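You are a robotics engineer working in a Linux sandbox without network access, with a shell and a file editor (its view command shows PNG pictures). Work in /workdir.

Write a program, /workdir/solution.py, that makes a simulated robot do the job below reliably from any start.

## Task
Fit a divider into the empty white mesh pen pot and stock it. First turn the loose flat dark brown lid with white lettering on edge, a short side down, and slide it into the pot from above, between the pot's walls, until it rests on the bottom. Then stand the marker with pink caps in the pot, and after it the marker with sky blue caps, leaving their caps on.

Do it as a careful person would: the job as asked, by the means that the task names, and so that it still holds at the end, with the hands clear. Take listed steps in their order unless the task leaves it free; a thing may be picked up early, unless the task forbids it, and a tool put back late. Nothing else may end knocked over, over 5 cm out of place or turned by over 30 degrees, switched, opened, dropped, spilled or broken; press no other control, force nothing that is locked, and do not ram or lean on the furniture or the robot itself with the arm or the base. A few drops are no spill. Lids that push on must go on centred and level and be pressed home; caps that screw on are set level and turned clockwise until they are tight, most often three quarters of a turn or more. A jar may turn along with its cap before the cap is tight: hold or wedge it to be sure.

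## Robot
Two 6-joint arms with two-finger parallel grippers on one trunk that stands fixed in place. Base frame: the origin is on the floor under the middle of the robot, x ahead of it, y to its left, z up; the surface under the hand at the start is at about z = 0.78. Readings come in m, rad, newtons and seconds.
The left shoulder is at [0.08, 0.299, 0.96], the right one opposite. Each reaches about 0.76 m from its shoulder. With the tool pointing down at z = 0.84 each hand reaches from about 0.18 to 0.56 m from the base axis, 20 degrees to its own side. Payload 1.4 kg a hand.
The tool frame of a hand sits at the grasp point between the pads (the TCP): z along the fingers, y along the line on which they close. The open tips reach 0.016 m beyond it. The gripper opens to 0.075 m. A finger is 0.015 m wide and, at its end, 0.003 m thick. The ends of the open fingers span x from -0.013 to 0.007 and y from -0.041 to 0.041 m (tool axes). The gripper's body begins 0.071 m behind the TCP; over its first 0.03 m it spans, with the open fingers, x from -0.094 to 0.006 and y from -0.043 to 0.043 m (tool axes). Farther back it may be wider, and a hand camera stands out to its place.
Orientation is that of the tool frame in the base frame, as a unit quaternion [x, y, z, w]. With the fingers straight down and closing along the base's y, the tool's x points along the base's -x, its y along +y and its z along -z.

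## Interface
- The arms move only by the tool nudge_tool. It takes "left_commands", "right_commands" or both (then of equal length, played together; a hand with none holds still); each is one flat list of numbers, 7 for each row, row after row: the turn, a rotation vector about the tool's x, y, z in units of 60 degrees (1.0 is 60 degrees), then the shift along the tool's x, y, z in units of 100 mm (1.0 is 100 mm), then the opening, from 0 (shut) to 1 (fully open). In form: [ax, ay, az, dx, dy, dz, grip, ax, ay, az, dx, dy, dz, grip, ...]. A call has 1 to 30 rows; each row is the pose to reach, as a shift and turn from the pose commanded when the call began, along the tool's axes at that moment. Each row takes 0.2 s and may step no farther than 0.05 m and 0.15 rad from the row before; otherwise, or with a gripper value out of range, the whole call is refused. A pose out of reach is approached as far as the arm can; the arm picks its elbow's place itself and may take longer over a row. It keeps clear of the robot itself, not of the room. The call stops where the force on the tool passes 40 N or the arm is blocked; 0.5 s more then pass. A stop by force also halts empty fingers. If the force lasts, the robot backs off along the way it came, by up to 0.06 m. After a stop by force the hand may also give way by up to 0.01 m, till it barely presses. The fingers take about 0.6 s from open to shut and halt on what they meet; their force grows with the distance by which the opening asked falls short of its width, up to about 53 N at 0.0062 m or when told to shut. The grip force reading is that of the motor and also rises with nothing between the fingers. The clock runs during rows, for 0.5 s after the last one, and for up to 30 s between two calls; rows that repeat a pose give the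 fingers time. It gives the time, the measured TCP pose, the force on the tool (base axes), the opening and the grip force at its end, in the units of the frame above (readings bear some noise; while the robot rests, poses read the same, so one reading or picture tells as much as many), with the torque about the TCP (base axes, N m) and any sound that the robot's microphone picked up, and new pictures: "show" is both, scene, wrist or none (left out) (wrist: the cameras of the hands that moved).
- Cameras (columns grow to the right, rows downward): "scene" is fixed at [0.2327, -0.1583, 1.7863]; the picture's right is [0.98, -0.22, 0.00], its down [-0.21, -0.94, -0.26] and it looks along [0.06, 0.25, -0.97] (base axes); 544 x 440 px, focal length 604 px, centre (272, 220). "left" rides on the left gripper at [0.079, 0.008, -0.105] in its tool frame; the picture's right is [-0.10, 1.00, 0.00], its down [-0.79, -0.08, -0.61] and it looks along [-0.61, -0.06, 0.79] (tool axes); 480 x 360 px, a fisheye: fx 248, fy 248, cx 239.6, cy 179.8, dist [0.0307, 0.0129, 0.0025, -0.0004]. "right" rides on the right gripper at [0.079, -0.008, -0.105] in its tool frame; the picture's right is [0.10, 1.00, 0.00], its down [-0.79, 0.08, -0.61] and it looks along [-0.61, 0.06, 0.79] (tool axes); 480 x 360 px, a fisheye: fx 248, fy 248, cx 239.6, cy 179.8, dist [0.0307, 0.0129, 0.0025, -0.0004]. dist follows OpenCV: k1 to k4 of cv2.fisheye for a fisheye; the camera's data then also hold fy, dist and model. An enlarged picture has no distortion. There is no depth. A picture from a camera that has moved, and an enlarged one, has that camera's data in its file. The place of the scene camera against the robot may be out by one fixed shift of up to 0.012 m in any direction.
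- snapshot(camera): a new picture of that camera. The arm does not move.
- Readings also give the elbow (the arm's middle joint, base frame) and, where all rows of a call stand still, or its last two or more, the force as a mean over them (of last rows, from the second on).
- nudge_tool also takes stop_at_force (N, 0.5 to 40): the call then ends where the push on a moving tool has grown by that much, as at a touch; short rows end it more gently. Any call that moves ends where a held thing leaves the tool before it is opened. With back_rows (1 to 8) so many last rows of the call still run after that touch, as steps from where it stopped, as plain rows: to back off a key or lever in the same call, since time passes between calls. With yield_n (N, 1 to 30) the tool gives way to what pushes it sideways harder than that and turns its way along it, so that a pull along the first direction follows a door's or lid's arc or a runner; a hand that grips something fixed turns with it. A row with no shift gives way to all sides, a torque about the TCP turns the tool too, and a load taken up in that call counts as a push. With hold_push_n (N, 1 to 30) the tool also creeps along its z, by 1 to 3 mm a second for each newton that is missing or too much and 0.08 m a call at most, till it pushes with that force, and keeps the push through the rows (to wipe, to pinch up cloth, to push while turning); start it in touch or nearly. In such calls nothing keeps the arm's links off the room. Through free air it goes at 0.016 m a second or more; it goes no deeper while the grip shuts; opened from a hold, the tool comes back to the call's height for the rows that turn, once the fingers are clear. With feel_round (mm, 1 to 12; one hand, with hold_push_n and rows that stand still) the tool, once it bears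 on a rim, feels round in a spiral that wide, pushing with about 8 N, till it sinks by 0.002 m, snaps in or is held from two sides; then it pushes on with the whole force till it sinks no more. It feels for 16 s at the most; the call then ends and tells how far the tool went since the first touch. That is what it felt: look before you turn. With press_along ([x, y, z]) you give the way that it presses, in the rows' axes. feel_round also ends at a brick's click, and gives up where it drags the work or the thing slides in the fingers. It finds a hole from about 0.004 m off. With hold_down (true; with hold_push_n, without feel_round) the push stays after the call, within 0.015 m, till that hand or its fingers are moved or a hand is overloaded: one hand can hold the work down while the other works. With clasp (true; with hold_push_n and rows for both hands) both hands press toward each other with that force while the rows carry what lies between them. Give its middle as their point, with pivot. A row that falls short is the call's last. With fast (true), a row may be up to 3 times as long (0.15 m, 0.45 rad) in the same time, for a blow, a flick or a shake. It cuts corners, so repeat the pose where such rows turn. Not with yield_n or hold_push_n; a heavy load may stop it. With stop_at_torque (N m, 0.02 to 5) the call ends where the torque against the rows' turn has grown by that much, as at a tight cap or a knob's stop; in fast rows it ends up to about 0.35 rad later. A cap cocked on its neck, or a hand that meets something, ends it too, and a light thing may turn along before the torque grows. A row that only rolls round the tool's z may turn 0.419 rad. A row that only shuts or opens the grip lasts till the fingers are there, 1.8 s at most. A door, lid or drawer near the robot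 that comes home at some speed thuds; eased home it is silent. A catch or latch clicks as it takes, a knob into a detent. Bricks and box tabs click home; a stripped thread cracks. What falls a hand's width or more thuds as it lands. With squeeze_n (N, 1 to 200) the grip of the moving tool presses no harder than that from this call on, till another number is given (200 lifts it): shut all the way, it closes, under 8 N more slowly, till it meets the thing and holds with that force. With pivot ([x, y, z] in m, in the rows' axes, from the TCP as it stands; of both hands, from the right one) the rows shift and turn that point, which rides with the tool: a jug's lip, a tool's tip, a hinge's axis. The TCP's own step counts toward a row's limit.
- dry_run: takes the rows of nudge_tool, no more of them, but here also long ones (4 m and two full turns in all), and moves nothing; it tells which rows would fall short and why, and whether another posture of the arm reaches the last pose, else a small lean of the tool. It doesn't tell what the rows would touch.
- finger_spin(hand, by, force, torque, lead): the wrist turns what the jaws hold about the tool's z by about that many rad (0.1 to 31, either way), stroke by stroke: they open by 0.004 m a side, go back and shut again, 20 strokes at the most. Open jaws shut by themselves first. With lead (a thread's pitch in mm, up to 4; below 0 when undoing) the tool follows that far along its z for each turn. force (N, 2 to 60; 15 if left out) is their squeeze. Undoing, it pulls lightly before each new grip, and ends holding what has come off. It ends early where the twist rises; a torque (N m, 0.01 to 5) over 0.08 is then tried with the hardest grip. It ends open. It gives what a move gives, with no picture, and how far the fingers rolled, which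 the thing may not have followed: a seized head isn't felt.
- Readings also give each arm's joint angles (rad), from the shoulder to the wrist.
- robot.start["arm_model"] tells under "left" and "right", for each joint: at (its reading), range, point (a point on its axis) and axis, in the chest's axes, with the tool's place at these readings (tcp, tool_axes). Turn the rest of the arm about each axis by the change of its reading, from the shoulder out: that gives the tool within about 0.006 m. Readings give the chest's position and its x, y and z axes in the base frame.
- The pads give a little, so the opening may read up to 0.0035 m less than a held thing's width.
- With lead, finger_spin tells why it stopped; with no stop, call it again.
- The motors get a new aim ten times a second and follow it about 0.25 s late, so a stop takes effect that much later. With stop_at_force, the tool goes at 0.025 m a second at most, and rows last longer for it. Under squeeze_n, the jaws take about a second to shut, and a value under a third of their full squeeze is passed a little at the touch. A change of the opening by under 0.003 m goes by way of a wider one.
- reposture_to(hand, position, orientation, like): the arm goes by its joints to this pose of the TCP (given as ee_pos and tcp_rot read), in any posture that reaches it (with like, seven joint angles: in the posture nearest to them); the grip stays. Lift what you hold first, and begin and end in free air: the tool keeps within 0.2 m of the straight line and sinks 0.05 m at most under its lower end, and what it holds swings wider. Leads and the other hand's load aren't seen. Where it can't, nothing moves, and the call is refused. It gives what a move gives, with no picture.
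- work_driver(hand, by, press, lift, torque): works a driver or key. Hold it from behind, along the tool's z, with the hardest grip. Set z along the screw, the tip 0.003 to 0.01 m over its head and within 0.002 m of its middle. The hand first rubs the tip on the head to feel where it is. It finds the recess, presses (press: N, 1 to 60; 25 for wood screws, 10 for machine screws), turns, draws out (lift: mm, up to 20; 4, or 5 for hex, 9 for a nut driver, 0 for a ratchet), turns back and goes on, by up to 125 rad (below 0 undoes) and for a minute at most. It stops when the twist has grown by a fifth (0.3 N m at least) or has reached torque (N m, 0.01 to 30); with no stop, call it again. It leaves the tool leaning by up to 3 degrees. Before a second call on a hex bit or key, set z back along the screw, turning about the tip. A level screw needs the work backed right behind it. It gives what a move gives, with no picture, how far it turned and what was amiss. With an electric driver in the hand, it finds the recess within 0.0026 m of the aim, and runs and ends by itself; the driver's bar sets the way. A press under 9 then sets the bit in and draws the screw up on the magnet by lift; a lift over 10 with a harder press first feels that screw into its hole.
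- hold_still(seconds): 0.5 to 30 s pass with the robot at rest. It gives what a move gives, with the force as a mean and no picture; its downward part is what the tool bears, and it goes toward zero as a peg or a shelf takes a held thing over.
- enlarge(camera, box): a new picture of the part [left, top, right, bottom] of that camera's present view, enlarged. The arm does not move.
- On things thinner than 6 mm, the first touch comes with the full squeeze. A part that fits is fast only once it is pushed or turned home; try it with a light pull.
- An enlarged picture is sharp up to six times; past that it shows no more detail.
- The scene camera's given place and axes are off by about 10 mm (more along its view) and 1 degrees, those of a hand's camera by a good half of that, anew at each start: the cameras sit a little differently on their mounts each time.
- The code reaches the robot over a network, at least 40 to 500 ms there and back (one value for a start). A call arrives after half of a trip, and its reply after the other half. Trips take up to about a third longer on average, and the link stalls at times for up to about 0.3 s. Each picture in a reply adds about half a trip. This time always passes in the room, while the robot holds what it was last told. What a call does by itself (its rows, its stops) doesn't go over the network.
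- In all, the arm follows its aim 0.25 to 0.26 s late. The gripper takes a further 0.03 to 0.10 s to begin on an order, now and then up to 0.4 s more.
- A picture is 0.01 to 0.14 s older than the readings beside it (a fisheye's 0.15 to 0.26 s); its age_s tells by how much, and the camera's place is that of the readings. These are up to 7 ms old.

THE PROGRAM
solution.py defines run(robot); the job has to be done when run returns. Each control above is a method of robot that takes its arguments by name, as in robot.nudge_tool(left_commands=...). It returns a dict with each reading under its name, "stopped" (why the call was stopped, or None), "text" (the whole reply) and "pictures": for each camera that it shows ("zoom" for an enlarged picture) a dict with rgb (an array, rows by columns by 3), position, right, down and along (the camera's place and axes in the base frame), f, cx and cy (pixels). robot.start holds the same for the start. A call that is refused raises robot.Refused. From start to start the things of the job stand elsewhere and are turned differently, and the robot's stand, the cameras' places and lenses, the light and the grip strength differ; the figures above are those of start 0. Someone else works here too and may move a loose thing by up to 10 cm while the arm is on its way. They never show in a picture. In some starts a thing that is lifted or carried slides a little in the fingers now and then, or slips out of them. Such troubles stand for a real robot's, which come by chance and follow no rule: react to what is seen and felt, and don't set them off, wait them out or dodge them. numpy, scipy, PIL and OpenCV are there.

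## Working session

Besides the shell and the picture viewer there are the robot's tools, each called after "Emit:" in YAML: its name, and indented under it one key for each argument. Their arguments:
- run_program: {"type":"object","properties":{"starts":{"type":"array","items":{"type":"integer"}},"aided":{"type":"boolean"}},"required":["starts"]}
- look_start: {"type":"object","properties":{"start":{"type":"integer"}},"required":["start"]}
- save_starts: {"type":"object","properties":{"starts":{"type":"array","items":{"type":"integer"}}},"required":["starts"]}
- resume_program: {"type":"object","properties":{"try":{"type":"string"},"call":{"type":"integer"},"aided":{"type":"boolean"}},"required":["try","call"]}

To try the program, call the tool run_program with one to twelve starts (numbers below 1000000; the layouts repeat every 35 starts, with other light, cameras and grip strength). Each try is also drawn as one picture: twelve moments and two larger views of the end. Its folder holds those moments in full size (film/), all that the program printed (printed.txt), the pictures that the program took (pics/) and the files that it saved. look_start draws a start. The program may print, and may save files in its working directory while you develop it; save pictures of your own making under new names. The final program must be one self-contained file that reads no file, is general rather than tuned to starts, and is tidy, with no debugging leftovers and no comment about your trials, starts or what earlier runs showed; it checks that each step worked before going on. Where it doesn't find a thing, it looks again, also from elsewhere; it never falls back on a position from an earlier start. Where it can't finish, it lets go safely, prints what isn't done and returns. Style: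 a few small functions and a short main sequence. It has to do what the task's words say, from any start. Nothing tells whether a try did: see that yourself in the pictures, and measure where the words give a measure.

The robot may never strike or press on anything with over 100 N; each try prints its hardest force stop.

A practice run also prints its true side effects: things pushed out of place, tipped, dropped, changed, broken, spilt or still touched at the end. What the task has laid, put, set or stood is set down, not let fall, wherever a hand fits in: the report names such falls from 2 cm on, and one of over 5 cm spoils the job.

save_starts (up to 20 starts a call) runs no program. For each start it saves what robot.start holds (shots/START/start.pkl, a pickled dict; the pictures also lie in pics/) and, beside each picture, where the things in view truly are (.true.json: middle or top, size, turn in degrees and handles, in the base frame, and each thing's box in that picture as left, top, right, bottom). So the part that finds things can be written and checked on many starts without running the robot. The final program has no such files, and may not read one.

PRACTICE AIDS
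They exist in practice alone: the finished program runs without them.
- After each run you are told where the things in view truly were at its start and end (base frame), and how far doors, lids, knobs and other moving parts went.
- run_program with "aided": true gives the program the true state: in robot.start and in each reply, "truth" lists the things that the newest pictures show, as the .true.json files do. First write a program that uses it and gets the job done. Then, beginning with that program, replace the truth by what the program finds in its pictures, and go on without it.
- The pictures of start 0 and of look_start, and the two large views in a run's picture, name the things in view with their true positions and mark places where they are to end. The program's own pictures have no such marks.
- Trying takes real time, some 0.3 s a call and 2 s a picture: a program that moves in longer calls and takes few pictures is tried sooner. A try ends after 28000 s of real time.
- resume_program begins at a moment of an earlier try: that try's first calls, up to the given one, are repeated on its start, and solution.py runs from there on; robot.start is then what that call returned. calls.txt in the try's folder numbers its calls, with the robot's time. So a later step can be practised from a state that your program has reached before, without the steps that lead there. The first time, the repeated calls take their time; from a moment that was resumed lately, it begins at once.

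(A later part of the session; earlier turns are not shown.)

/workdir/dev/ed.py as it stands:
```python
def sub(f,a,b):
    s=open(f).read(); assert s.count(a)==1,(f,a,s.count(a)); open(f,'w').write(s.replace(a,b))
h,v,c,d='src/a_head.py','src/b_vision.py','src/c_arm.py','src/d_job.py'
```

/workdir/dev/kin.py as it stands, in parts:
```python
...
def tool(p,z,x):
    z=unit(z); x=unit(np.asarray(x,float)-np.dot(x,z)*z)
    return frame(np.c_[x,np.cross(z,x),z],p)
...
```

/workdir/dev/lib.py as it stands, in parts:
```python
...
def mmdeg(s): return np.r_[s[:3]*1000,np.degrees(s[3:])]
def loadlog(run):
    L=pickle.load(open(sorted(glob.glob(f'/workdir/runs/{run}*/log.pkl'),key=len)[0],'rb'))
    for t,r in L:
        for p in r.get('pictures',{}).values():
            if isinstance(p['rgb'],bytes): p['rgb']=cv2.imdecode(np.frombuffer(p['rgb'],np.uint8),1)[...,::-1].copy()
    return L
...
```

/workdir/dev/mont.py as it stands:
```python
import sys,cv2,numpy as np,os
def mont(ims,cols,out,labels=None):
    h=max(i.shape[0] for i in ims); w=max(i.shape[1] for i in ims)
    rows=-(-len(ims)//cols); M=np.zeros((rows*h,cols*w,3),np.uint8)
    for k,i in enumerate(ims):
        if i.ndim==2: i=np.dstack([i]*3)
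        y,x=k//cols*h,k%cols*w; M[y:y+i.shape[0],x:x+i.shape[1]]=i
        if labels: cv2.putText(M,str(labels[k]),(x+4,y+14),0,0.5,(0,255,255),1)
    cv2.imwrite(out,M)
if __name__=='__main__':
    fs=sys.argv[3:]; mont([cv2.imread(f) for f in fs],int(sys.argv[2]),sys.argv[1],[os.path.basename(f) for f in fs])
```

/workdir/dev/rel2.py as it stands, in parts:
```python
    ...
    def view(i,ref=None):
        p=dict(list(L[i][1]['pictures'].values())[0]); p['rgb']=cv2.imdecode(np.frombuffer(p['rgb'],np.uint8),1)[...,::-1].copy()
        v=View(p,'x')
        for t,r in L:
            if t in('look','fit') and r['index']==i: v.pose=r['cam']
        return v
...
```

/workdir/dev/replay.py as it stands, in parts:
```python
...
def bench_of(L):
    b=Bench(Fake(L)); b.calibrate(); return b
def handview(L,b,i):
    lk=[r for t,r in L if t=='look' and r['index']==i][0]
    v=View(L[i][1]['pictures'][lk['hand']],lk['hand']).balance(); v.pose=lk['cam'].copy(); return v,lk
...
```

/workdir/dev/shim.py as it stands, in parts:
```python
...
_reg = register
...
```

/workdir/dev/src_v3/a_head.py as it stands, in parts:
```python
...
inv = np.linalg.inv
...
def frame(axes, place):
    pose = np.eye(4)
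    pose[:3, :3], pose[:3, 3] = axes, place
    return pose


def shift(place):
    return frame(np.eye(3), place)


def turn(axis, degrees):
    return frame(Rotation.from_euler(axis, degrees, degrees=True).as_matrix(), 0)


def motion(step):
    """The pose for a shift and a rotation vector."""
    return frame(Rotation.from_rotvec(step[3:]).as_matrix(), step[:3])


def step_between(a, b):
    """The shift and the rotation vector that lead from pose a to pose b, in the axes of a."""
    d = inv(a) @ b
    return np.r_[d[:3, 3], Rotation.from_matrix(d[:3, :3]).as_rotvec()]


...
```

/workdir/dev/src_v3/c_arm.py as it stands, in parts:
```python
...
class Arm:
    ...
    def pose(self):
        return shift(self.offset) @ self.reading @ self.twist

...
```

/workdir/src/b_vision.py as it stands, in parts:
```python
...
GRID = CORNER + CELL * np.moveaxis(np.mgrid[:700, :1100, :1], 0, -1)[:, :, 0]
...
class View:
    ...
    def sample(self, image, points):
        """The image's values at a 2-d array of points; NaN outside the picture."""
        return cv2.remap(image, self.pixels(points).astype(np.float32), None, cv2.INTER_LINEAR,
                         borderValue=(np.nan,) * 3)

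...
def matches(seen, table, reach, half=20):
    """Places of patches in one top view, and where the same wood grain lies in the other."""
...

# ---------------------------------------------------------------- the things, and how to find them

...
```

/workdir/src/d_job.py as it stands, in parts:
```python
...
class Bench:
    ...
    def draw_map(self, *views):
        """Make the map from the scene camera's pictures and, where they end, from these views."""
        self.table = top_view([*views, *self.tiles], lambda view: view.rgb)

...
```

```bash
cd /workdir; cat dev/replay.py; echo ------; cat dev/shim.py; echo -----; cat dev/f.sh; echo ----; cat dev/pick.py; echo ---; cat dev/fill.py; ls runs | tail -40
```

```text
exec(open('/workdir/dev/lib.py').read())
class Fake:
    Refused=KeyError
    def __init__(s,L): s.L=L; s.start=L[0][1]; s.i=0
    def __getattr__(s,name):
        def call(**k):
            s.i+=1
            while s.L[s.i][0]!=name: s.i+=1
            return s.L[s.i][1]
        return call
def bench_of(L):
    b=Bench(Fake(L)); b.calibrate(); return b
def handview(L,b,i):
    lk=[r for t,r in L if t=='look' and r['index']==i][0]
    v=View(L[i][1]['pictures'][lk['hand']],lk['hand']).balance(); v.pose=lk['cam'].copy(); return v,lk
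def img(t): return np.clip(np.nan_to_num(t)*[125,105,85],0,255).astype(np.uint8)[::-1,::-1,::-1].copy()
------


# ---- practice logging (not part of the final program)
import pickle, traceback
np.set_printoptions(precision=1, suppress=True, linewidth=200)
_LOG, _T = [], {'t': 0, 'truth': []}
_out = open('dbg.txt', 'w')
def _p(*a): print(*a, file=_out, flush=True)
def _md(s): return np.r_[s[:3] * 1000, np.degrees(s[3:])]
class _Robot:
    def __init__(s, r): s._r = r; s.start = r.start; s.Refused = r.Refused; s.n = 0; _LOG.append(('start', r.start))
    def __getattr__(s, name):
        def call(**k):
            r = getattr(s._r, name)(**k); s.n += 1; _T['n'] = s.n
            _T['t'] = r.get('time', _T['t'])
            if r.get('pictures'):
                _T['truth'] = r.get('truth', [])
                for c, p in r['pictures'].items(): _T['pic'] = len(_LOG)
            _LOG.append((name, {**r, 'args': k}))
            for l in r.get('text', '').splitlines():
                if l.startswith(('stopped', 'heard')) or 'out of reach' in l: _p('   !!', s.n, l)
            return r
        return call
_vi = View.__init__
def _vinit(s, picture, camera): _vi(s, picture, camera); s.index = _T.get('pic', 0)
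View.__init__ = _vinit
_fit = fit
def fit(view, thing, pose, spread):
    q, scs = _fit(view, thing, pose, spread); sc = min(scs)
    if _T.get('mute') is not None: _T['mute'].append((sc if spread[0] else 0,)); return q, scs
    _LOG.append(('fit', dict(index=view.index, cam=view.pose.copy(), thing=thing.name, prior=pose, pose=q, score=sc)))
    _p(f'    fit {thing.name} #{view.index} {sc:.2f}/{max(scs):.2f} moved', _md(step_between(pose, q)), 'at', q[:3, 3] * 1000, *(['size', round(np.linalg.norm(q[:3, 0]), 4)] if len(spread) > 6 else []))
    return q, scs
_reg = register
def register(view, table):
    view.placed = _reg(view, table); return view.placed
_fd = find_divider
def find_divider(view, pot):
    _T['mute'] = []
    try: e = _fd(view, pot); _p(f'    divider #{view.index} {max(_T["mute"])[0]:.2f}', _md(step_between(np.eye(4), e))); _LOG.append(('fit', dict(index=view.index, cam=view.pose.copy(), thing='divider', prior=pot, pose=pot @ e, score=max(_T['mute'])[0]))); return e
    except Trouble: _p(f'    divider #{view.index} NONE {max(_T["mute"])[0]:.2f}'); raise
    finally: _T['mute'] = None
_look = Arm.look
def _alook(s, *a, **k):
    before = s.pose; v = _look(s, *a, **k)
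    _LOG.append(('look', dict(index=v.index, cam=v.pose.copy(), hand=s.hand, read=s.reading, true=s.pose, placed=v.placed, held=None if s.load is None else s.held.copy(), load=s.load and s.load.name)))
    _p(f'  look #{v.index} call {_T["n"]} {s.hand} {v.placed} corr', (s.pose - before)[:3, 3] * 1000, _md(step_between(before, s.pose))[3:], 'tcp', s.pose[:3, 3] * 1000, 'gap', s.gap)
    for t in _T['truth']:
        if t['name'] in ('brown ink pad lid', 'pink marker', 'sky blue marker', 'pen pot') and 'centre' in t and _T.get(t['name']) != (t['centre'], t['tilt']):
            _T[t['name']] = (t['centre'], t['tilt']); _p('      TRUE', t['name'], t['centre'], 'yaw', t['yaw'], 'tilt', t['tilt'], t['foot_top_z'])
    return v
Arm.look = _alook
_play = Arm.play
def _aplay(s, aims, **k):
    _play(s, aims, **k)
    if len(aims) > 1 and aims[-1] is aims[-2]:
        lag = (s.aim - s.angles) / SLACK; _LOG.append(('lag', dict(lag=lag)))
        if abs(lag).max() > 2.2: _p('  LAG', s.hand, lag)
Arm.play = _aplay
_move = Arm.move
def _amove(s, target, *a, **k):
    n = _T.get('n', 0)
    try: return _move(s, target, *a, **k)
    finally: _p(f'  move {s.hand} t={_T["t"]} calls {_T.get("n", 0) - n} left', (s.pose - target)[:3, 3] * 1000, _md(step_between(target, s.pose))[3:], 'F', s.reply[s.hand + '_ft_force'])
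Arm.move = _amove
def _tag(name):
    f = globals()[name]
    def g(*a, **k):
        _p('==', name, *[x.name for x in a if isinstance(x, Thing)], 'call', _T.get('n'))
        try:
            r = f(*a, **k)
            if name in ('stands_in_pot', 'free_spot'): _p('   ->', r if name[0] == 's' else (r[:3, 3] * 1000, bearing(r[:3, 0])))
            return r
        except Trouble as e: _p('== TROUBLE in', name, e); raise
    globals()[name] = g
for _n in ('pick_up', 'put_in', 'fetch', 'put_down', 'free_spot', 'stands_in_pot'):
    if _n in globals(): _tag(_n)
_run = run
def run(robot):
    try: _run(_Robot(robot))
    except Exception: print(traceback.format_exc()[-600:]); _p(traceback.format_exc())
    finally:
        for t, r in _LOG:
            for p in r.get('pictures', {}).values():
                if isinstance(p['rgb'], np.ndarray): p['rgb'] = cv2.imencode('.jpg', p['rgb'][..., ::-1], [cv2.IMWRITE_JPEG_QUALITY, 97, cv2.IMWRITE_JPEG_SAMPLING_FACTOR, cv2.IMWRITE_JPEG_SAMPLING_FACTOR_444])[1].tobytes()
        pickle.dump(_LOG, open('log.pkl', 'wb'))
-----
#!/bin/sh
# f.sh RUN 'sed range'
sed 's/ \+/ /g; s/\[ /[/g; s/ True corr/ c/; s/ gap.*//; s/brown ink pad //; s/ marker//; s/-0\. /0 /g; s/ 0\. / 0 /g; s/ 0\. / 0 /g; s/ tcp \[.*//; s/ at \[.*//; s/ call [0-9]*//; s/ F \[.*//' /workdir/runs/$1/dbg.txt | sed -n "$2" | cut -c1-110
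----
# pick.py cols scale RUN:idx ...
exec(open('/workdir/dev/lib.py').read())
cols=int(sys.argv[1]); k=float(sys.argv[2]); TH={t.name:t for t in globals().values() if isinstance(t,Thing)}
ims=[];lab=[];C={}
for a in sys.argv[3:]:
    run,ii=a.split(':'); L=C.setdefault(run,loadlog(run+'/../'+run) if 0 else None) or loadlog(run); C[run]=L
    for i in map(int,ii.split(',')):
        v=viewof(L,i); kk=k*360/v.rgb.shape[0]; im=cv2.resize(v.rgb.astype(np.uint8)[...,::-1],None,fx=kk,fy=kk,interpolation=cv2.INTER_AREA); txt=run[4:]+'#'+str(i)
        for t2,f in L:
            if t2=='fit' and f['index']==i and f['thing'] in TH:
                v.pose=f['cam']; th=TH[f['thing']]; txt+=f" {f['thing'][:4]} {f['score']:.2f}"
                for tint,p in th.probes(carry(inv(f['pose']),v.pose[:3,3])):
                    if tint=='white' and th is LID: continue
                    for u in (v.pixels(carry(f['pose'],p[0] if tint=='white' else (p[0]+p[1])/2))+.5)*kk:
                        if 0<=u[0]<im.shape[1] and 0<=u[1]<im.shape[0]: im[int(u[1]),int(u[0])]=(0,255,0)
        ims.append(im); lab.append(txt)
mont(ims,cols,'/tmp/m.png',lab)
---
exec(open('/workdir/dev/replay.py').read())
for run in sys.argv[1:]:
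    L=loadlog(run); b=bench_of(L); looks=[(i,r) for i,(t,r) in enumerate(L) if t=='look']; table=None; n=0
    for k,(i,lk) in enumerate(looks):
        if not lk['load']: continue
        v,_=handview(L,b,lk['index'])
        if L[i+1][0]=='enlarge': table=top_view([v]+b.tiles,lambda v:v.rgb); sp=[r for t,r in L[:i] if t=='fit' and r['thing']=='pot' and r['cam'][2,3]>1.5][-1]; continue
        if table is None or lk['true'][2,3]<0.97 or np.linalg.norm((lk['true']-sp['pose'])[:2,3])>0.05: continue
        n+=1
        if n>10: break
        before=v.pose.copy(); cam=inv(lk['true'])@before
        if lk['placed']: v.pose=v.pose@motion(np.array([.005,-.005,.004,.02,-.01,.01]))
        ok=register(v,table); tool=v.pose@inv(cam)
        tr={x['name']:x for x in L[lk['index']][1]['truth'] if 'centre' in x}; nm={'pink marker':'pink marker','blue marker':'sky blue marker','lid':'brown ink pad lid'}[lk['load']]
        pot=[x for t,r in L[:i] for x in r.get('truth',[]) if x['name']=='pen pot' and 'centre' in x][-1]
        F=turn('z',bearing(np.array([.08,.299*(1 if lk['hand']=='left' else -1),0])-sp['pose'][:3,3]))[:3,:3]
        def err(tool):
            p=tool@lk['held']; e=p[:3,3]-sp['pose'][:3,3]*[1,1,0]-(np.array(tr[nm]['centre'])-np.array(pot['centre'])*[1,1,0]); return ((e-p[:3,0]*(e@p[:3,0]))@F*1000)[1].round(1)
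        if nm in tr: print(run,lk['index'],lk['load'][:4],round(lk['true'][2,3],3),lk['placed'],'->',ok,'moved',(tool-lk['true'])[:3,3]*1000,'across err',err(lk['true']),'->',err(tool))
011_start8
011_start9
012_start4
012_start8
012_start9
013_start13
013_start14
013_start15
013_start16
013_start17
013_start8
014_start14
014_start16
014_start18
014_start19
014_start20
014_start21
015_start18
016_start18
017_start18
018_start18
019_start18
020_start22
020_start23
020_start24
021_start25
021_start26
021_start27
022_start25
022_start26
022_start28
024_start29
024_start30
024_start31
024_start32
024_start33
024_start34
024_start47
024_start60
024_start63
```

```bash
cd /workdir; cat dev/relm.py; echo ----; cat dev/hook_awkward.py; echo ---; cut -c1-200 runs/024_start30/dbg.txt | head -120
```

```text
exec(open('/workdir/dev/lib.py').read())
res=[]
for run in sorted(sum([glob.glob(f'runs/{a}*_start*') for a in sys.argv[1:]],[])):
    try: L=pickle.load(open(f'{run}/log.pkl','rb'))
    except Exception: continue
    sp=None; looks=[]; rows=[]
    for i,(t,r) in enumerate(L):
        if t=='look': looks.append(r)
        if t=='fit' and r['thing']=='pot' and (r['cam'][2,3]>1.5 or not looks): sp=r
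        if t=='fit' and 'marker' in r['thing'] and len(looks)>2 and looks[-2]['load']==r['thing'] and looks[-1]['index']==r['index'] and 0.93<r['pose'][2,3]<0.995:
            tr={x['name']:x for x in L[r['index']][1]['truth'] if 'centre' in x}; nm={'pink marker':'pink marker','blue marker':'sky blue marker'}[r['thing']]
            if 'pen pot' not in tr or nm not in tr: continue
            # the truth's centre lies 15.5 mm off the middle: compare across the marker only
            F=turn('z',bearing(np.array([.08,.299*(1 if looks[-2]['hand']=='left' else -1),0])-sp['pose'][:3,3]))[:3,:3]
            e=(r['pose'][:3,3]-sp['pose'][:3,3])*[1,1,0]+r['pose'][2,3]*UP-(np.array(tr[nm]['centre'])-np.array(tr['pen pot']['centre'])*[1,1,0])
            ax=r['pose'][:3,0]; e=e-ax*(e@ax)
            rows.append((nm[:4],looks[-2]['placed'],(e@F*1000)[:2])); res.append(rows[-1][2])
    print(run[5:],'False looks',sum(not l['placed'] for l in looks),'of',len(looks),' '.join(f"{n[0]}{'' if p else '!'}{e}" for n,p,e in rows[:5]))
res=np.array(res); print('mean',res.mean(0),'std',res.std(0),'max',abs(res).max(0))
----

# ---- practice only: put each thing into an awkward pose after it is first taken
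_done = set(); _pi = put_in; _fs = free_spot
_rng = np.random.default_rng()
def put_in(bench):
    global free_spot
    arm = bench.holder; thing = arm.load
    if thing.name in _done: return _pi(bench)
    _done.add(thing.name)
    if thing is LID:
        spot = arm.facing(shift([bench.pot[0, 3] + 0.04, bench.pot[1, 3] - 0.14, TABLE + 0.02])) @ turn('z', _rng.uniform(-10, 25)) @ turn('y', 11)
        flip = turn("z", 0 if inv(arm.held)[0, 3] > 0 else 180)
        tool = spot @ turn("z", 180) @ turn("y", -90) @ shift([arm.load.length / 2, 0, 0]) @ flip @ inv(arm.held)
        arm.travel(shift(0.06 * UP) @ tool); arm.look(bench.table); arm.move(shift(0.004 * UP) @ tool, 0.003); arm.let_go()
        arm.move(shift(0.05 * UP) @ arm.pose)
    else:
        view = next(bench.views())
        patch = np.mgrid[-1:1:30j, -1:1:15j, :1].T[0] * [thing.length / 2 + 0.01, thing.width / 2 + 0.02, 0]
        for k in range(400):
            pose = shift([_rng.uniform(0.36, 0.54), _rng.uniform(-0.15, 0.3), TABLE + thing.height]) @ turn('z', _rng.uniform(0, 360))
            bare = np.mean(np.abs(np.log(view.sample(view.rgb, carry(pose, patch)) + 0.03)).max(-1) < 0.7)
            if bare > 0.98 and ease(bench, arm, thing, pose, inv(arm.held)) > 0 and (k > 300 or choose_grasp(bench, thing, pose, [thing.hold], [TILT])[0] < 0.0 + k * 0.001): break
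        _p('HOOK lays at', k, pose[:3, 3], bearing(pose[:3, 0]))
        free_spot = lambda *a: pose
        try: put_down(bench)
        finally: free_spot = _fs
    raise Trouble('hook')
---
    fit fingers #0 0.58/0.58 moved [-5.9  4.   4.3  0.4  0.1 -0.4] at [ 281.3 -436.1 1000.9]
    fit fingers #0 0.58/0.58 moved [-4.5 -1.2  6.3 -0.4  0.   0.3] at [ 305.1  143.7 1019.5]
    fit lid #16 0.83/0.83 moved [ 0.1 -1.   0.   0.   0.  -0.9] at [ 377.  -158.1  785.7]
    fit lid #16 0.94/0.94 moved [-0.   0.2  0.   0.   0.   0.3] at [ 377.3 -158.   785.7] size 0.9759
    fit pot #20 0.50/0.50 moved [-0.9 -0.1  0.   0.   0.   0. ] at [403.1 -20.1 878. ]
    fit lid #23 0.94/0.94 moved [ 0.  -0.7  0.   0.   0.  -0.6] at [ 377.3 -158.   785.7]
== fetch lid call 16
    fit lid #26 0.94/0.94 moved [ 0.  -0.7  0.   0.   0.  -0.6] at [ 377.3 -158.   785.7]
== pick_up lid call 18
  look #33 call 22 right True corr [-16.2 -12.    3.4] [2.5 1.2 6. ] tcp [ 358.  -238.7  900.7] gap 0.075
      TRUE brown ink pad lid [0.4, -0.15, 0.786] yaw -90.0 tilt 0 [0.78, 0.791]
      TRUE pink marker [0.37, 0.165, 0.787] yaw 0.0 tilt 90 [0.78, 0.793]
      TRUE sky blue marker [0.46, 0.185, 0.787] yaw 0.0 tilt 90 [0.78, 0.793]
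      TRUE pen pot [0.424, -0.011, 0.829] yaw 38.0 tilt 0 [0.78, 0.878]
    fit lid #33 0.82/0.82 moved [ 0.1  0.1  0.   0.   0.  -0.1] at [ 377.4 -158.1  785.7]
  move right t=56.0 calls 1 left [-0.1 -0.4 -0. ] [ 0.2 -0.1  0.1] F [0.0, -0.3, 1.4]
  look #38 call 24 right True corr [-1.7 -0.2 -0.2] [ 0.1 -0.1  0.1] tcp [ 374.8 -226.7  843.2] gap 0.075
    fit lid #38 0.85/0.85 moved [-0.  -0.2  0.   0.   0.  -0.2] at [ 377.3 -158.1  785.7]
  LAG right [ 0.6  1.   1.7 -2.7 -1.3  0.9]
  move right t=60.0 calls 1 left [-0.4 -1.   0.2] [ 0.1 -0.2  0.1] F [-0.3, -0.5, 2.5]
  look #43 call 26 right True corr [-0.2  0.5 -0.2] [-0.   0.  -0.2] tcp [ 375.6 -226.6  806.4] gap 0.075
    fit lid #43 0.87/0.87 moved [ 0.  -0.1  0.   0.   0.   0.1] at [ 377.1 -158.1  785.7]
  move right t=63.8 calls 1 left [-1.6 -1.2 -1. ] [ 0.2 -0.   0. ] F [-0.5, -1.2, 0.3]
  LAG right [ 2.1  2.2  0.  -3.5 -0.3  1.8]
  move right t=65.1 calls 1 left [-0.9 -0.4  4. ] [-0.   0.1  0. ] F [-2.8, -2.2, 5.1]
  look #50 call 29 right True corr [-0.3 -1.6 -0.4] [ 0.2 -0.4  0.2] tcp [ 375.4 -202.1  799.4] gap 0.075
    fit lid #50 0.88/0.88 moved [-0.1 -0.   0.   0.   0.  -0.1] at [ 377.1 -158.   785.7]
== put_in call 30
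  LAG right [ 0.5 -0.5 -2.6  3.3 -0.  -0.2]
  look #60 call 34 right True corr [-8.3 -0.9 -7.7] [-4.1  2.2 -1. ] tcp [ 376.  -197.2 1005. ] gap 0.0671
      TRUE brown ink pad lid [0.422, -0.163, 0.951] yaw -133.0 tilt 116 [0.905, 0.997]
    fit pot #62 0.48/0.48 moved [-0.7  2.9  0.   0.   0.   0. ] at [402.4 -17.2 878. ]
  look #70 call 40 right True corr [  0.  -30.  -43.9] [-1.  -4.6  2.1] tcp [391.4 -59.9 973. ] gap 0.0671
      TRUE brown ink pad lid [0.46, 0.009, 0.969] yaw -143.0 tilt 137 [0.931, 1.007]
  look #72 call 41 left True corr [ 7.9 13.4 -1. ] [0.4 3.1 0.6] tcp [ 331.   166.3 1012.3] gap 0.0751
    fit pot #74 0.62/0.62 moved [0.5 0.6 0.  0.  0.  0. ] at [403.6 -19.5 878. ]
    fit lid #70 0.33/0.33 moved [ -1.2  -1.2 -20.1  -0.8  -0.3   1.5] at [420.3 -36.  931. ]
== TROUBLE in put_in the lid is not where it was
  LAG right [-0.7  1.3 -2.7  1.6  0.1  0.6]
    fit pot #84 0.50/0.50 moved [-0.9 -0.1  0.   0.   0.   0. ] at [403.1 -20.1 878. ]
== put_in call 49
   !! 50 heard: thud
   !! 50 stopped in row 12 (right hand): the held thing left the tool; the commanded pose is now the measured one
== TROUBLE in put_in the lid slipped out of the fingers
== stands_in_pot lid call 50
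    fit pot #94 0.50/0.50 moved [-0.9 -0.1  0.   0.   0.   0. ] at [403.1 -20.1 878. ]
  look #101 call 58 right True corr [ 3.3 25.4 42.5] [ 2.6  5.8 -3.6] tcp [ 309.2  -76.3 1056.5] gap 0.0749
      TRUE brown ink pad lid [0.401, -0.425, 0.814] yaw -90.0 tilt 90 [0.78, 0.848]
    fit pot #103 0.47/0.47 moved [-0.8  1.4  0.   0.   0.   0. ] at [402.3 -18.6 878. ]
    divider #94 NONE 0.00
== TROUBLE in stands_in_pot the lid is not to be seen in the pot
    fit pot #109 0.50/0.50 moved [-0.8 -0.1  0.   0.   0.   0. ] at [403.2 -20.1 878. ]
    fit lid #112 0.64/0.64 moved [ 4.8 -3.3  0.   0.   0.   2.9] at [798.7 347.2 785.7]
== fetch lid call 65
    fit lid #115 0.64/0.64 moved [ 4.8 -3.2  0.   0.   0.   2.8] at [798.8 347.2 785.7]
== TROUBLE in fetch the lid lies out of reach
== stands_in_pot lid call 67
    fit pot #118 0.50/0.50 moved [-0.8 -0.1  0.   0.   0.   0. ] at [403.2 -20.1 878. ]
  look #123 call 72 right True corr [-1.1  0.3 -1.5] [ 0.  -0.1  0.2] tcp [ 305.3 -100.1 1012.2] gap 0.0749
    fit pot #125 0.30/0.30 moved [0.1 1.9 0.  0.  0.  0. ] at [403.3 -18.2 878. ]
    divider #118 NONE 0.00
== TROUBLE in stands_in_pot the lid is not to be seen in the pot
    fit pot #131 0.50/0.50 moved [-0.8 -0.1  0.   0.   0.   0. ] at [403.2 -20.1 878. ]
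    fit lid #134 0.65/0.65 moved [ 4.8 -3.3  0.   0.   0.   2.9] at [798.7 347.2 785.7]
== fetch lid call 79
    fit lid #137 0.65/0.65 moved [ 4.8 -3.3  0.   0.   0.   2.9] at [798.7 347.2 785.7]
== TROUBLE in fetch the lid lies out of reach
== stands_in_pot lid call 81
    fit pot #140 0.50/0.50 moved [-0.9 -0.1  0.   0.   0.   0. ] at [403.1 -20.1 878. ]
  look #145 call 86 right True corr [-0.1  0.   0.3] [-0.1 -0.1 -0. ] tcp [ 306.8 -100.  1014.4] gap 0.0749
    fit pot #147 0.30/0.30 moved [-0.3  1.3  0.   0.   0.   0. ] at [402.9 -18.8 878. ]
    divider #140 NONE 0.00
== TROUBLE in stands_in_pot the lid is not to be seen in the pot
    fit pot #153 0.50/0.50 moved [-0.9 -0.1  0.   0.   0.   0. ] at [403.1 -20.1 878. ]
    fit lid #156 0.65/0.65 moved [ 4.8 -3.3  0.   0.   0.   2.9] at [798.7 347.2 785.7]
== fetch lid call 93
    fit lid #159 0.64/0.64 moved [ 4.8 -3.2  0.   0.   0.   2.7] at [798.8 347.2 785.7]
== TROUBLE in fetch the lid lies out of reach
== stands_in_pot lid call 95
    fit pot #162 0.50/0.50 moved [-0.9 -0.1  0.   0.   0.   0. ] at [403.1 -20.1 878. ]
  look #167 call 100 right True corr [ 0.  -0.3 -0.1] [-0.1  0.1  0.1] tcp [ 306.4 -100.  1012.3] gap 0.0749
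    fit pot #169 0.30/0.30 moved [-0.2  1.3  0.   0.   0.   0. ] at [403.  -18.7 878. ]
    divider #162 NONE 0.00
== TROUBLE in stands_in_pot the lid is not to be seen in the pot
    fit pot #175 0.50/0.50 moved [-0.8 -0.1  0.   0.   0.   0. ] at [403.2 -20.1 878. ]
    fit lid #178 0.65/0.65 moved [ 4.8 -3.3  0.   0.   0.   2.9] at [798.7 347.2 785.7]
== fetch lid call 107
    fit lid #181 0.65/0.65 moved [ 4.8 -3.3  0.   0.   0.   2.9] at [798.7 347.2 785.7]
== TROUBLE in fetch the lid lies out of reach
== stands_in_pot lid call 109
    fit pot #184 0.50/0.50 moved [-0.9 -0.1  0.   0.   0.   0. ] at [403.1 -20.1 878. ]
  look #189 call 114 right True corr [0.  0.1 0.2] [ 0.  -0.1 -0.1] tcp [ 305.6 -101.1 1012.9] gap 0.0749
    fit pot #191 0.30/0.30 moved [-0.1  1.5  0.   0.   0.   0. ] at [403.  -18.6 878. ]
    divider #184 NONE 0.00
== TROUBLE in stands_in_pot the lid is not to be seen in the pot
    fit pot #197 0.50/0.50 moved [-0.9 -0.1  0.   0.   0.   0. ] at [403.1 -20.1 878. ]
    fit lid #200 0.64/0.64 moved [ 4.8 -3.2  0.   0.   0.   2.7] at [798.8 347.2 785.7]
== fetch lid call 121
    fit lid #203 0.64/0.64 moved [ 4.8 -3.3  0.   0.   0.   2.9] at [798.7 347.2 785.7]
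== TROUBLE in fetch the lid lies out of reach
== stands_in_pot lid call 123
    fit pot #206 0.50/0.50 moved [-0.9 -0.1  0.   0.   0.   0. ] at [403.1 -20.1 878. ]
  look #211 call 128 right True corr [ 0.3 -0.   0.1] [0.1 0.1 0. ] tcp [ 305.6 -101.2 1014.6] gap 0.0749
    fit pot #213 0.30/0.30 moved [-0.2  1.4  0.   0.   0.   0. ] at [403.  -18.6 878. ]
    divider #206 NONE 0.00
== TROUBLE in stands_in_pot the lid is not to be seen in the pot
    fit pot #219 0.50/0.50 moved [-0.8 -0.1  0.   0.   0.   0. ] at [403.2 -20.1 878. ]
    fit lid #222 0.65/0.65 moved [ 4.8 -3.3  0.   0.   0.   2.9] at [798.7 347.2 785.7]
== fetch lid call 135
    fit lid #225 0.65/0.65 moved [ 4.8 -3.3  0.   0.   0.   2.9] at [798.7 347.2 785.7]
== TROUBLE in fetch the lid lies out of reach
== stands_in_pot lid call 137
    fit pot #228 0.50/0.50 moved [-0.8 -0.1  0.   0.   0.   0. ] at [403.2 -20.1 878. ]
  look #233 call 142 right True corr [-0.1 -0.2 -0.2] [-0.1  0.1 -0. ] tcp [ 306.  -102.1 1013.3] gap 0.0749
    fit pot #235 0.30/0.30 moved [-0.   1.7  0.   0.   0.   0. ] at [403.2 -18.4 878. ]
    divider #228 NONE 0.00
== TROUBLE in stands_in_pot the lid is not to be seen in the pot
```

```bash
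cd /workdir; cat dev/lib.py; python dev/pick.py 2 1.3 024_start30:60,70
```

```text
import pickle,json,sys,time,glob
sys.path.insert(0,'/workdir/dev')
from mont import mont
for _f in sorted(glob.glob('/workdir/src/[a-y]_*.py')): exec(compile(open(_f).read(),_f,'exec'))
np.set_printoptions(precision=1,suppress=True,linewidth=200)
def show(view,k=2):
    return cv2.resize(np.clip(view.rgb*[125,105,85],0,255).astype(np.uint8)[...,::-1],None,fx=k,fy=k,interpolation=cv2.INTER_CUBIC)
def draw(im,view,thing,pose,k=2,col=(0,255,0)):
    for (tint,p),line in zip(thing.probes(carry(inv(pose),view.pose[:3,3])),[0]*len(thing.parts)+[1]*9):
        q=p[0] if line else (p[0]+p[1])/2
        for u in (view.pixels(carry(pose,q))+.5)*k-.5:
            if abs(u).max()<5000: cv2.circle(im,(int(round(u[0])),int(round(u[1]))),1,col,-1)
    return im
def tpose(r,h): return frame(Rotation.from_quat(r[h+'_tcp_rot']).as_matrix(),r[h+'_ee_pos'])
def mmdeg(s): return np.r_[s[:3]*1000,np.degrees(s[3:])]
def loadlog(run):
    L=pickle.load(open(sorted(glob.glob(f'/workdir/runs/{run}*/log.pkl'),key=len)[0],'rb'))
    for t,r in L:
        for p in r.get('pictures',{}).values():
            if isinstance(p['rgb'],bytes): p['rgb']=cv2.imdecode(np.frombuffer(p['rgb'],np.uint8),1)[...,::-1].copy()
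    return L
def viewof(L,i,cam=None):
    v=View(list(L[i][1]['pictures'].values())[0],'x')
    for t,r in L:
        if t in('look','fit') and r['index']==i: v.pose=r['cam']
    return v
```

View /tmp/m.png

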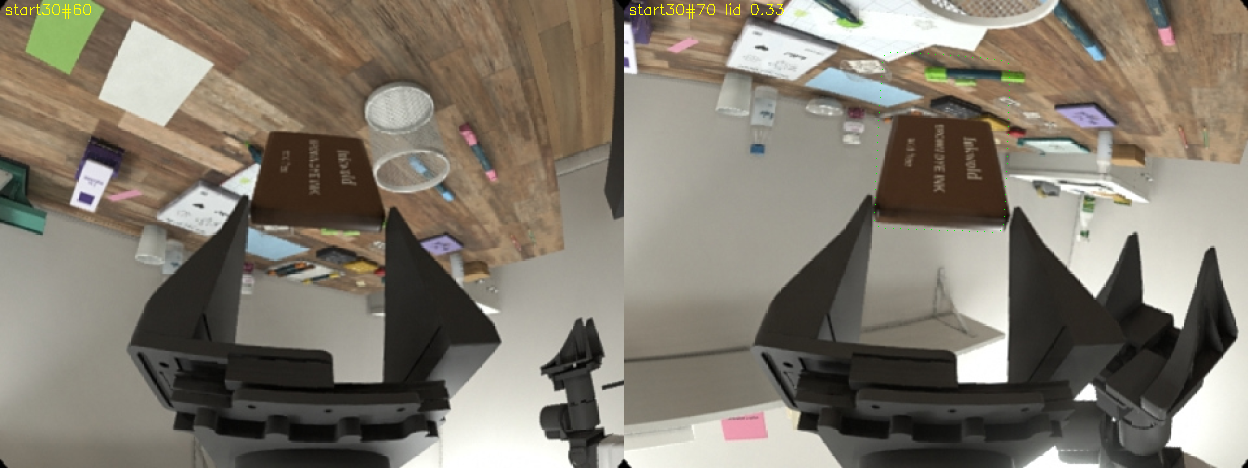

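```bash
cd /workdir; cat > dev/reg2.py <<'E'
exec(open('/workdir/dev/replay.py').read())
L=loadlog('024_start30'); b=bench_of(L)
v60,lk60=handview(L,b,60); b.draw_map(v60)
v,lk=handview(L,b,70); cam=inv(lk['true'])@v.pose
off=lk60['true'][:3,3]-lk60['read'][:3,3]; tw=frame(lk60['read'][:3,:3].T@lk60['true'][:3,:3],0)
given=shift(off)@lk['read']@tw@cam
def passes(view,table,reaches):
    for reach in reaches:
        pairs = np.array(list(matches(view.sample(view.rgb, GRID), table, reach)))
        if len(pairs)<15: print('   few',len(pairs)); return
        pixels, step = view.pixels(pairs[:, 0]), np.zeros(6)
        for scale in (8, 3, 1, 0.4):
            found = least_squares(lambda s: (view.pixels(pairs[:, 1], view.pose @ motion(s)) - pixels).ravel(), step, loss="cauchy", f_scale=scale, x_scale=[1, 1, 1, 5, 5, 5], max_nfev=30)
            step = found.x
        view.pose = view.pose @ motion(step)
        r=np.hypot(*found.fun.reshape(-1, 2).T)
        print('   ',reach,len(pairs),np.sum(r<1),np.sum(r<.5),(view.pose@inv(cam)-given@inv(cam))[:3,3]*1000,mmdeg(step_between(given,view.pose))[3:])
for nod in (0,3,-3):
  for reaches in ((60,10,10,10,3),(25,10,10,3)):
    print(nod,reaches); v.pose=given@turn('x',nod); passes(v,b.table,reaches)
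E
python dev/reg2.py
```

```text
0 (60, 10, 10, 10, 3)
    60 220 28 8 [  1.  -29.9 -37.1] [-3.8 -0.2  1.5]
    10 120 48 19 [  1.6 -25.9 -38.6] [-3.7 -0.5  1.3]
    10 118 52 19 [  0.7 -24.3 -38.8] [-3.6 -0.7  1.1]
    10 117 53 17 [  0.1 -23.1 -37.9] [-3.5 -0.7  0.8]
    3 37 37 24 [  0.6 -24.1 -36.7] [-3.3 -0.6  0.8]
0 (25, 10, 10, 3)
    25 80 16 8 [ -9.1 -24.8   3.8] [-0.4  1.   0.4]
    10 34 21 11 [ -8.5 -25.2   2.2] [-0.7  0.9  0.3]
    10 38 23 15 [ -9.7 -24.5   1.1] [-0.8  0.8  0.2]
    3 20 19 10 [ -5.5 -28.2   1.2] [-0.8  1.2  0.5]
3 (60, 10, 10, 10, 3)
    60 361 239 197 [  5.4  -2.6 -13.3] [ 1.2  0.2 -2.2]
    10 387 299 246 [  5.1  -2.5 -12.5] [ 1.3  0.2 -2.3]
    10 388 299 244 [  5.2  -2.5 -12.6] [ 1.3  0.2 -2.3]
    10 387 300 244 [  5.2  -2.5 -12.6] [ 1.3  0.2 -2.3]
    3 297 285 259 [  5.3  -2.3 -12.4] [ 1.3  0.2 -2.3]
3 (25, 10, 10, 3)
    25 214 135 94 [  8.6  -3.2 -14.9] [ 1.3  0.3 -1.7]
    10 351 307 251 [  5.5  -2.6 -13.1] [ 1.2  0.2 -2.3]
    10 388 301 248 [  5.1  -2.5 -12.5] [ 1.3  0.2 -2.3]
    3 303 287 258 [  5.1  -2.4 -12.3] [ 1.3  0.2 -2.4]
-3 (60, 10, 10, 10, 3)
    60 104 4 1 [ -8.4 -61.9  -7.9] [-5.2  2.7  4.3]
    10 23 13 6 [-18.3 -63.8 -10.9] [-5.7  2.6  4.2]
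    10 29 11 7 [-16.6 -61.7 -10.2] [-5.5  2.5  4.1]
    10 27 12 4 [-11.9 -66.4 -14.5] [-5.8  3.   4.7]
   few 10
-3 (25, 10, 10, 3)
    25 44 3 2 [19.6  9.1 -1.8] [-3.3  2.   0.7]
   few 14
```

```bash
cd /workdir; python - <<'E'
exec(open('dev/ed.py').read())
s=open(v).read()
a=s.index('def register(view, table):'); b=s.index('# ---------------------------------------------------------------- the things, and how')
s=s[:a]+'''def settle(view, table):
    """Move the view's camera until it sees the table's grain where the map has it; how many patches then agree."""
    for reach in (60, 10, 3):
        pairs = np.array(list(matches(view.sample(view.rgb, GRID), table, reach)))
        if len(pairs) < 15:
            return 0
        pixels, step = view.pixels(pairs[:, 0]), np.zeros(6)
        for scale in (8, 3, 1, 0.4):
            found = least_squares(lambda s: (view.pixels(pairs[:, 1], view.pose @ motion(s)) - pixels).ravel(),
                                  step, loss="cauchy", f_scale=scale, x_scale=[1, 1, 1, 5, 5, 5], max_nfev=30)
            step = found.x
        view.pose = view.pose @ motion(step)
    return np.sum(np.hypot(*found.fun.reshape(-1, 2).T) < 1)


def register(view, table):
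    """Correct the place of a hand's camera by the table's grain, if enough of that is in view."""
    given, best, most = view.pose, view.pose, 30
    for nod in (0, 3, -3, 6, -6):
        view.pose = given @ turn("x", nod)
        agreeing = settle(view, table)
        if agreeing > most:
            best, most = view.pose, agreeing
        if most > 100:
            break
    view.pose = best


'''+s[b:]
open(v,'w').write(s)
sub('dev/shim.py','''_reg = register
def register(view, table):
    view.placed = _reg(view, table); return view.placed''','''_reg, _settle = register, settle
def settle(view, table):
    n = _settle(view, table); view.counts.append(int(n)); return n
def register(view, table):
    view.counts = []; _reg(view, table); view.placed = max(view.counts) > 30''')
sub('dev/shim.py',"{s.hand} {v.placed} corr'","{s.hand} {v.placed} {v.counts} corr'")
E
sed -i 's/s\/ True corr\/ c\//s\/ True \\(.*\\) corr\/ \\1 c\//' dev/f.sh; cat dev/f.sh
cat > dev/reg3.py <<'E'
exec(open('/workdir/dev/replay.py').read())
_s=settle
def settle(view,table):
    n=_s(view,table); C.append(int(n)); return n
for run in sys.argv[1:]:
    L=loadlog(run); b=bench_of(L); looks=[(i,r) for i,(t,r) in enumerate(L) if t=='look']; last={}; out=[]
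    for i,lk in looks[:60]:
        v,_=handview(L,b,lk['index']); cam=inv(lk['true'])@v.pose; logged=v.pose.copy()
        off,tw=last.get(lk['hand'],(np.zeros(3),np.eye(4)))
        v.pose=shift(off)@lk['read']@tw@cam; C=[]
        register(v,b.table); tool=v.pose@inv(cam)
        last[lk['hand']]=(tool[:3,3]-lk['read'][:3,3],frame(lk['read'][:3,:3].T@tool[:3,:3],0))
        if lk['load'] and L[i+1][0]=='enlarge': b.draw_map(v)
        d=np.linalg.norm((tool-lk['true'])[:3,3])*1000
        out.append(max(C))
        if len(C)>1 or d>2: print('  ',run,lk['index'],lk['hand'],lk['load'],'z',round(lk['true'][2,3],3),C,'differs',round(d,1),flush=True)
    print(run,'n',len(out),'lowest',sorted(out)[:8],'median',np.median(out),flush=True)
E
(timeout 560 python dev/reg3.py 024_start30 024_start29 024_start31 024_start32 > /tmp/a.txt 2>&1 &) ; timeout 560 python dev/reg3.py 024_start33 024_start34 022_start25 022_start28 > /tmp/b.txt 2>&1; sleep 5; cat /tmp/a.txt /tmp/b.txt
```

```text
#!/bin/sh
# f.sh RUN 'sed range'
sed 's/ \+/ /g; s/\[ /[/g; s/ True \(.*\) corr/ \1 c/; s/ gap.*//; s/brown ink pad //; s/ marker//; s/-0\. /0 /g; s/ 0\. / 0 /g; s/ 0\. / 0 /g; s/ tcp \[.*//; s/ at \[.*//; s/ call [0-9]*//; s/ F \[.*//' /workdir/runs/$1/dbg.txt | sed -n "$2" | cut -c1-110
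   024_start30 43 right None z 0.806 [81, 81, 81, 81, 81] differs 0.0
   024_start30 50 right None z 0.799 [87, 87, 87, 87, 87] differs 0.0
   024_start30 70 right lid z 0.973 [35, 286] differs 42.2
024_start30 n 14 lowest [81, 87, 109, 171, 241, 286, 371, 547] median 459.0
   024_start29 41 right None z 0.805 [95, 95, 95, 95, 95] differs 0.0
   024_start29 48 right None z 0.798 [91, 92, 91, 91, 92] differs 0.0
   024_start29 70 left None z 1.027 [319] differs 3.5
   024_start29 160 left None z 0.807 [85, 85, 85, 85, 86] differs 0.0
   024_start29 167 left None z 0.798 [79, 79, 79, 79, 79] differs 0.0
   024_start29 281 left None z 0.805 [99, 100, 100, 99, 100] differs 0.1
   024_start29 288 left None z 0.798 [94, 94, 94, 93, 94] differs 0.0
024_start29 n 42 lowest [79, 86, 92, 94, 95, 100, 118, 133] median 217.5
   024_start31 39 right None z 0.841 [94, 94, 94, 94, 94] differs 0.0
   024_start31 44 right None z 0.807 [82, 82, 82, 82, 82] differs 0.0
   024_start31 51 right None z 0.8 [82, 82, 82, 82, 82] differs 0.0
   024_start31 71 right lid z 1.004 [0, 260] differs 0.1
   024_start31 161 left None z 0.807 [88, 88, 87, 88, 87] differs 0.0
   024_start31 168 left None z 0.8 [88, 88, 87, 88, 87] differs 0.0
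   024_start31 303 left None z 0.8 [94, 94, 94, 94, 94] differs 0.0
024_start31 n 44 lowest [82, 82, 88, 88, 94, 94, 106, 123] median 249.0
   024_start32 47 right None z 0.807 [86, 86, 86, 86, 87] differs 0.0
   024_start32 54 right None z 0.801 [75, 75, 77, 77, 76] differs 0.1
   024_start32 173 left None z 0.807 [75, 76, 75, 78, 76] differs 0.0
   024_start32 180 left None z 0.798 [63, 63, 63, 63, 63] differs 0.0
   024_start32 293 left None z 0.806 [56, 57, 60, 59, 61] differs 0.1
   024_start32 300 left None z 0.797 [54, 53, 52, 54, 52] differs 0.1
024_start32 n 44 lowest [54, 61, 63, 77, 78, 87, 105, 116] median 206.0
   024_start33 33 right None z 0.901 [100, 100, 100, 96, 100] differs 0.1
   024_start33 38 right None z 0.842 [57, 57, 57, 57, 57] differs 0.0
   024_start33 43 right None z 0.805 [46, 46, 46, 46, 46] differs 0.0
   024_start33 50 right None z 0.799 [49, 47, 47, 47, 47] differs 0.0
   024_start33 70 right lid z 1.005 [13, 219] differs 0.1
   024_start33 162 left None z 0.806 [97, 97, 97, 97, 97] differs 0.0
   024_start33 169 left None z 0.799 [90, 90, 90, 90, 90] differs 0.0
   024_start33 290 left None z 0.799 [93, 93, 93, 93, 93] differs 0.0
024_start33 n 44 lowest [46, 49, 57, 90, 93, 97, 100, 105] median 200.5
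   024_start34 40 right None z 0.841 [93, 93, 93, 93, 93] differs 0.0
   024_start34 45 right None z 0.806 [56, 56, 56, 56, 56] differs 0.0
   024_start34 52 right None z 0.8 [56, 56, 56, 56, 56] differs 0.0
   024_start34 164 left None z 0.807 [94, 94, 94, 94, 94] differs 0.0
   024_start34 171 left None z 0.797 [83, 83, 83, 83, 83] differs 0.0
024_start34 n 42 lowest [56, 56, 83, 93, 94, 101, 102, 109] median 202.5
   022_start25 33 right None z 0.904 [68, 69, 68, 69, 68] differs 0.1
   022_start25 38 right None z 0.839 [42, 42, 42, 42, 42] differs 0.0
   022_start25 43 right None z 0.807 [32, 32, 32, 32, 32] differs 0.0
   022_start25 50 right None z 0.798 [35, 35, 35, 35, 35] differs 0.0
   022_start25 61 right lid z 0.941 [0, 0, 0, 0, 0] differs 0.0
   022_start25 134 right None z 0.896 [18, 19, 19, 21, 15] differs 0.0
   022_start25 139 right None z 0.842 [0, 0, 0, 0, 0] differs 0.0
   022_start25 146 right None z 0.806 [0, 0, 0, 0, 0] differs 0.0
   022_start25 153 right None z 0.805 [0, 0, 0, 0, 0] differs 0.0
   022_start25 160 right None z 0.8 [0, 0, 0, 0, 0] differs 0.0
   022_start25 174 right lid z 0.9 [32, 0, 113] differs 3.1
   022_start25 197 right None z 0.904 [57, 57, 57, 57, 57] differs 0.1
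   022_start25 202 right None z 0.842 [27, 26, 26, 26, 27] differs 1.5
   022_start25 207 right None z 0.805 [0, 0, 0, 0, 0] differs 1.5
   022_start25 214 right None z 0.799 [17, 17, 17, 17, 0] differs 1.5
   022_start25 236 left None z 1.013 [215] differs 2.4
   022_start25 249 left None z 1.013 [210] differs 2.4
   022_start25 339 left None z 0.806 [100, 100, 100, 100, 100] differs 0.0
   022_start25 346 left None z 0.798 [96, 96, 96, 96, 97] differs 0.0
   022_start25 366 left pink marker z 0.839 [89, 91, 89, 89, 91] differs 0.2
   022_start25 410 left None z 0.842 [89, 88, 90, 91, 93] differs 0.1
   022_start25 415 left None z 0.806 [81, 80, 79, 80, 79] differs 0.0
   022_start25 424 left None z 0.806 [76, 76, 76, 76, 76] differs 0.0
   022_start25 431 left None z 0.799 [74, 75, 74, 75, 74] differs 0.0
   022_start25 442 left pink marker z 1.006 [169] differs 2.7
   022_start25 452 left pink marker z 1.07 [96, 96, 70, 0, 0] differs 11.3
   022_start25 464 left pink marker z 1.024 [134] differs 11.5
   022_start25 476 left pink marker z 0.988 [138] differs 11.1
   022_start25 488 left pink marker z 0.942 [135] differs 2.4
022_start25 n 60 lowest [0, 0, 0, 0, 0, 0, 17, 21] median 131.0
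   022_start28 33 right None z 0.897 [62, 62, 62, 62, 62] differs 0.0
   022_start28 38 right None z 0.843 [48, 48, 48, 48, 48] differs 0.0
   022_start28 43 right None z 0.805 [37, 35, 35, 35, 35] differs 0.0
   022_start28 50 right None z 0.798 [41, 41, 41, 41, 41] differs 0.0
   022_start28 61 right lid z 0.94 [24, 28, 0, 0, 0] differs 3.6
```

```bash
cd /workdir; sed -i 's/given, best, most = view.pose, view.pose, 30/given, best, most = view.pose, view.pose, 24/' src/b_vision.py; sed -i 's/max(view.counts) > 30/max(view.counts) > 24/' dev/shim.py; cat /tmp/b.txt | tail -12; grep -n -A12 "== put_in" runs/022_start25/dbg.txt | head -30 | cut -c1-170; ls runs | grep 023
```

```text
   022_start25 431 left None z 0.799 [74, 75, 74, 75, 74] differs 0.0
   022_start25 442 left pink marker z 1.006 [169] differs 2.7
   022_start25 452 left pink marker z 1.07 [96, 96, 70, 0, 0] differs 11.3
   022_start25 464 left pink marker z 1.024 [134] differs 11.5
   022_start25 476 left pink marker z 0.988 [138] differs 11.1
   022_start25 488 left pink marker z 0.942 [135] differs 2.4
022_start25 n 60 lowest [0, 0, 0, 0, 0, 0, 17, 21] median 131.0
   022_start28 33 right None z 0.897 [62, 62, 62, 62, 62] differs 0.0
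   022_start28 38 right None z 0.843 [48, 48, 48, 48, 48] differs 0.0
   022_start28 43 right None z 0.805 [37, 35, 35, 35, 35] differs 0.0
   022_start28 50 right None z 0.798 [41, 41, 41, 41, 41] differs 0.0
   022_start28 61 right lid z 0.94 [24, 28, 0, 0, 0] differs 3.6
96:== put_in call 118
97-  look #224 call 122 right True corr [ -8.1   0.3 -12.2] [-2.3 -2.2 -0.2] tcp [ 420.  -244.7  996.8] gap 0.0677
98-      TRUE brown ink pad lid [0.388, -0.236, 0.956] yaw 23.0 tilt 116 [0.909, 1.002]
99-    fit pot #226 0.27/0.27 moved [ 0.8 -0.4  0.   0.   0.   0. ] at [480.6 -75.2 878. ]
100-  look #234 call 128 right True corr [ 2.2 -3.7 -6.1] [ 0.6  1.3 -1.3] tcp [ 467.8  -88.2 1004.8] gap 0.0677
101-      TRUE brown ink pad lid [0.453, -0.072, 0.964] yaw 25.0 tilt 92 [0.917, 1.011]
102-  look #236 call 129 left True corr [4.1 7.9 1. ] [ 3.   0.7 -1.7] tcp [ 398.9  105.6 1013.3] gap 0.0749
103-    fit pot #238 0.51/0.51 moved [ 4. -1.  0.  0.  0.  0.] at [483.8 -75.8 878. ]
104-    fit lid #234 0.83/0.83 moved [ 2.6 -0.4 -0.3 -0.   0.  -1.2] at [480.3 -80.3 960.9]
105-  LAG right [-0.4 -1.4 -2.5  1.2  0.2 -0.2]
106-  move right t=383.5 calls 3 left [-0.1  0.2 -2.3] [-0.   0.  -0.2] F [-3.5, -1.1, -3.5]
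107-  look #247 call 134 right True corr [-0.   0.7  0.5] [0.2 0.2 0.5] tcp [472.9 -95.4 982.4] gap 0.0677
108-      TRUE brown ink pad lid [0.454, -0.072, 0.943] yaw -58.0 tilt 91 [0.889, 0.996]
--
204:== put_in call 233
205-  look #442 call 238 left True corr [ 1.6  2.5 -4.7] [0.9 5.2 2.3] tcp [ 304.2  -81.1 1006.3] gap 0.0131
206-      TRUE pink marker [0.276, -0.067, 0.977] yaw -135.0 tilt 33 [0.924, 1.03]
207-    fit pot #444 0.57/0.57 moved [ 3.3 -1.   0.   0.   0.   0. ] at [482.5 -77.  878. ]
208-    divider #444 0.71 [ -2.2   1.    0.    0.    0.  -60.2]
209-  look #452 call 243 left False corr [0. 0. 0.] [-0. -0.  0.] tcp [ 496.5  -74.3 1070.5] gap 0.0131
210-      TRUE pink marker [0.476, -0.075, 1.037] yaw -133.0 tilt 6 [0.978, 1.097]
211-  look #454 call 244 right True corr [ -7.2 -14.1   4.3] [-0.9 -2.   1.1] tcp [ 349.8 -237.4 1015.2] gap 0.0752
212-    fit pot #456 0.35/0.35 moved [ 0.7 -0.3  0.   0.   0.   0. ] at [479.9 -76.3 878. ]
213-    fit pink marker #452 0.27/0.55 moved [-0.   0.1 -0.   0.   0.   0.5] at [ 504.4  -79.1 1029.6]
214-    fit pink marker #454 0.33/0.33 moved [-9.8  0.  -0.6 -0.  -0.8 -0. ] at [ 504.2  -78.7 1019.8]
215-  move left t=698.2 calls 2 left [ 0.1  0.  -1.9] [0.1 0.2 0. ] F [0.4, -1.3, -2.2]
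216-  look #464 call 248 left False corr [0. 0. 0.] [0. 0. 0.] tcp [ 495.1  -70.5 1023.8] gap 0.0131
--
302:== put_in call 340
303-  look #641 call 344 left True corr [ 2.6  4.2 -5.9] [1.9 4.  2.5] tcp [ 304.7  -80.5 1007.5] gap 0.0134
```

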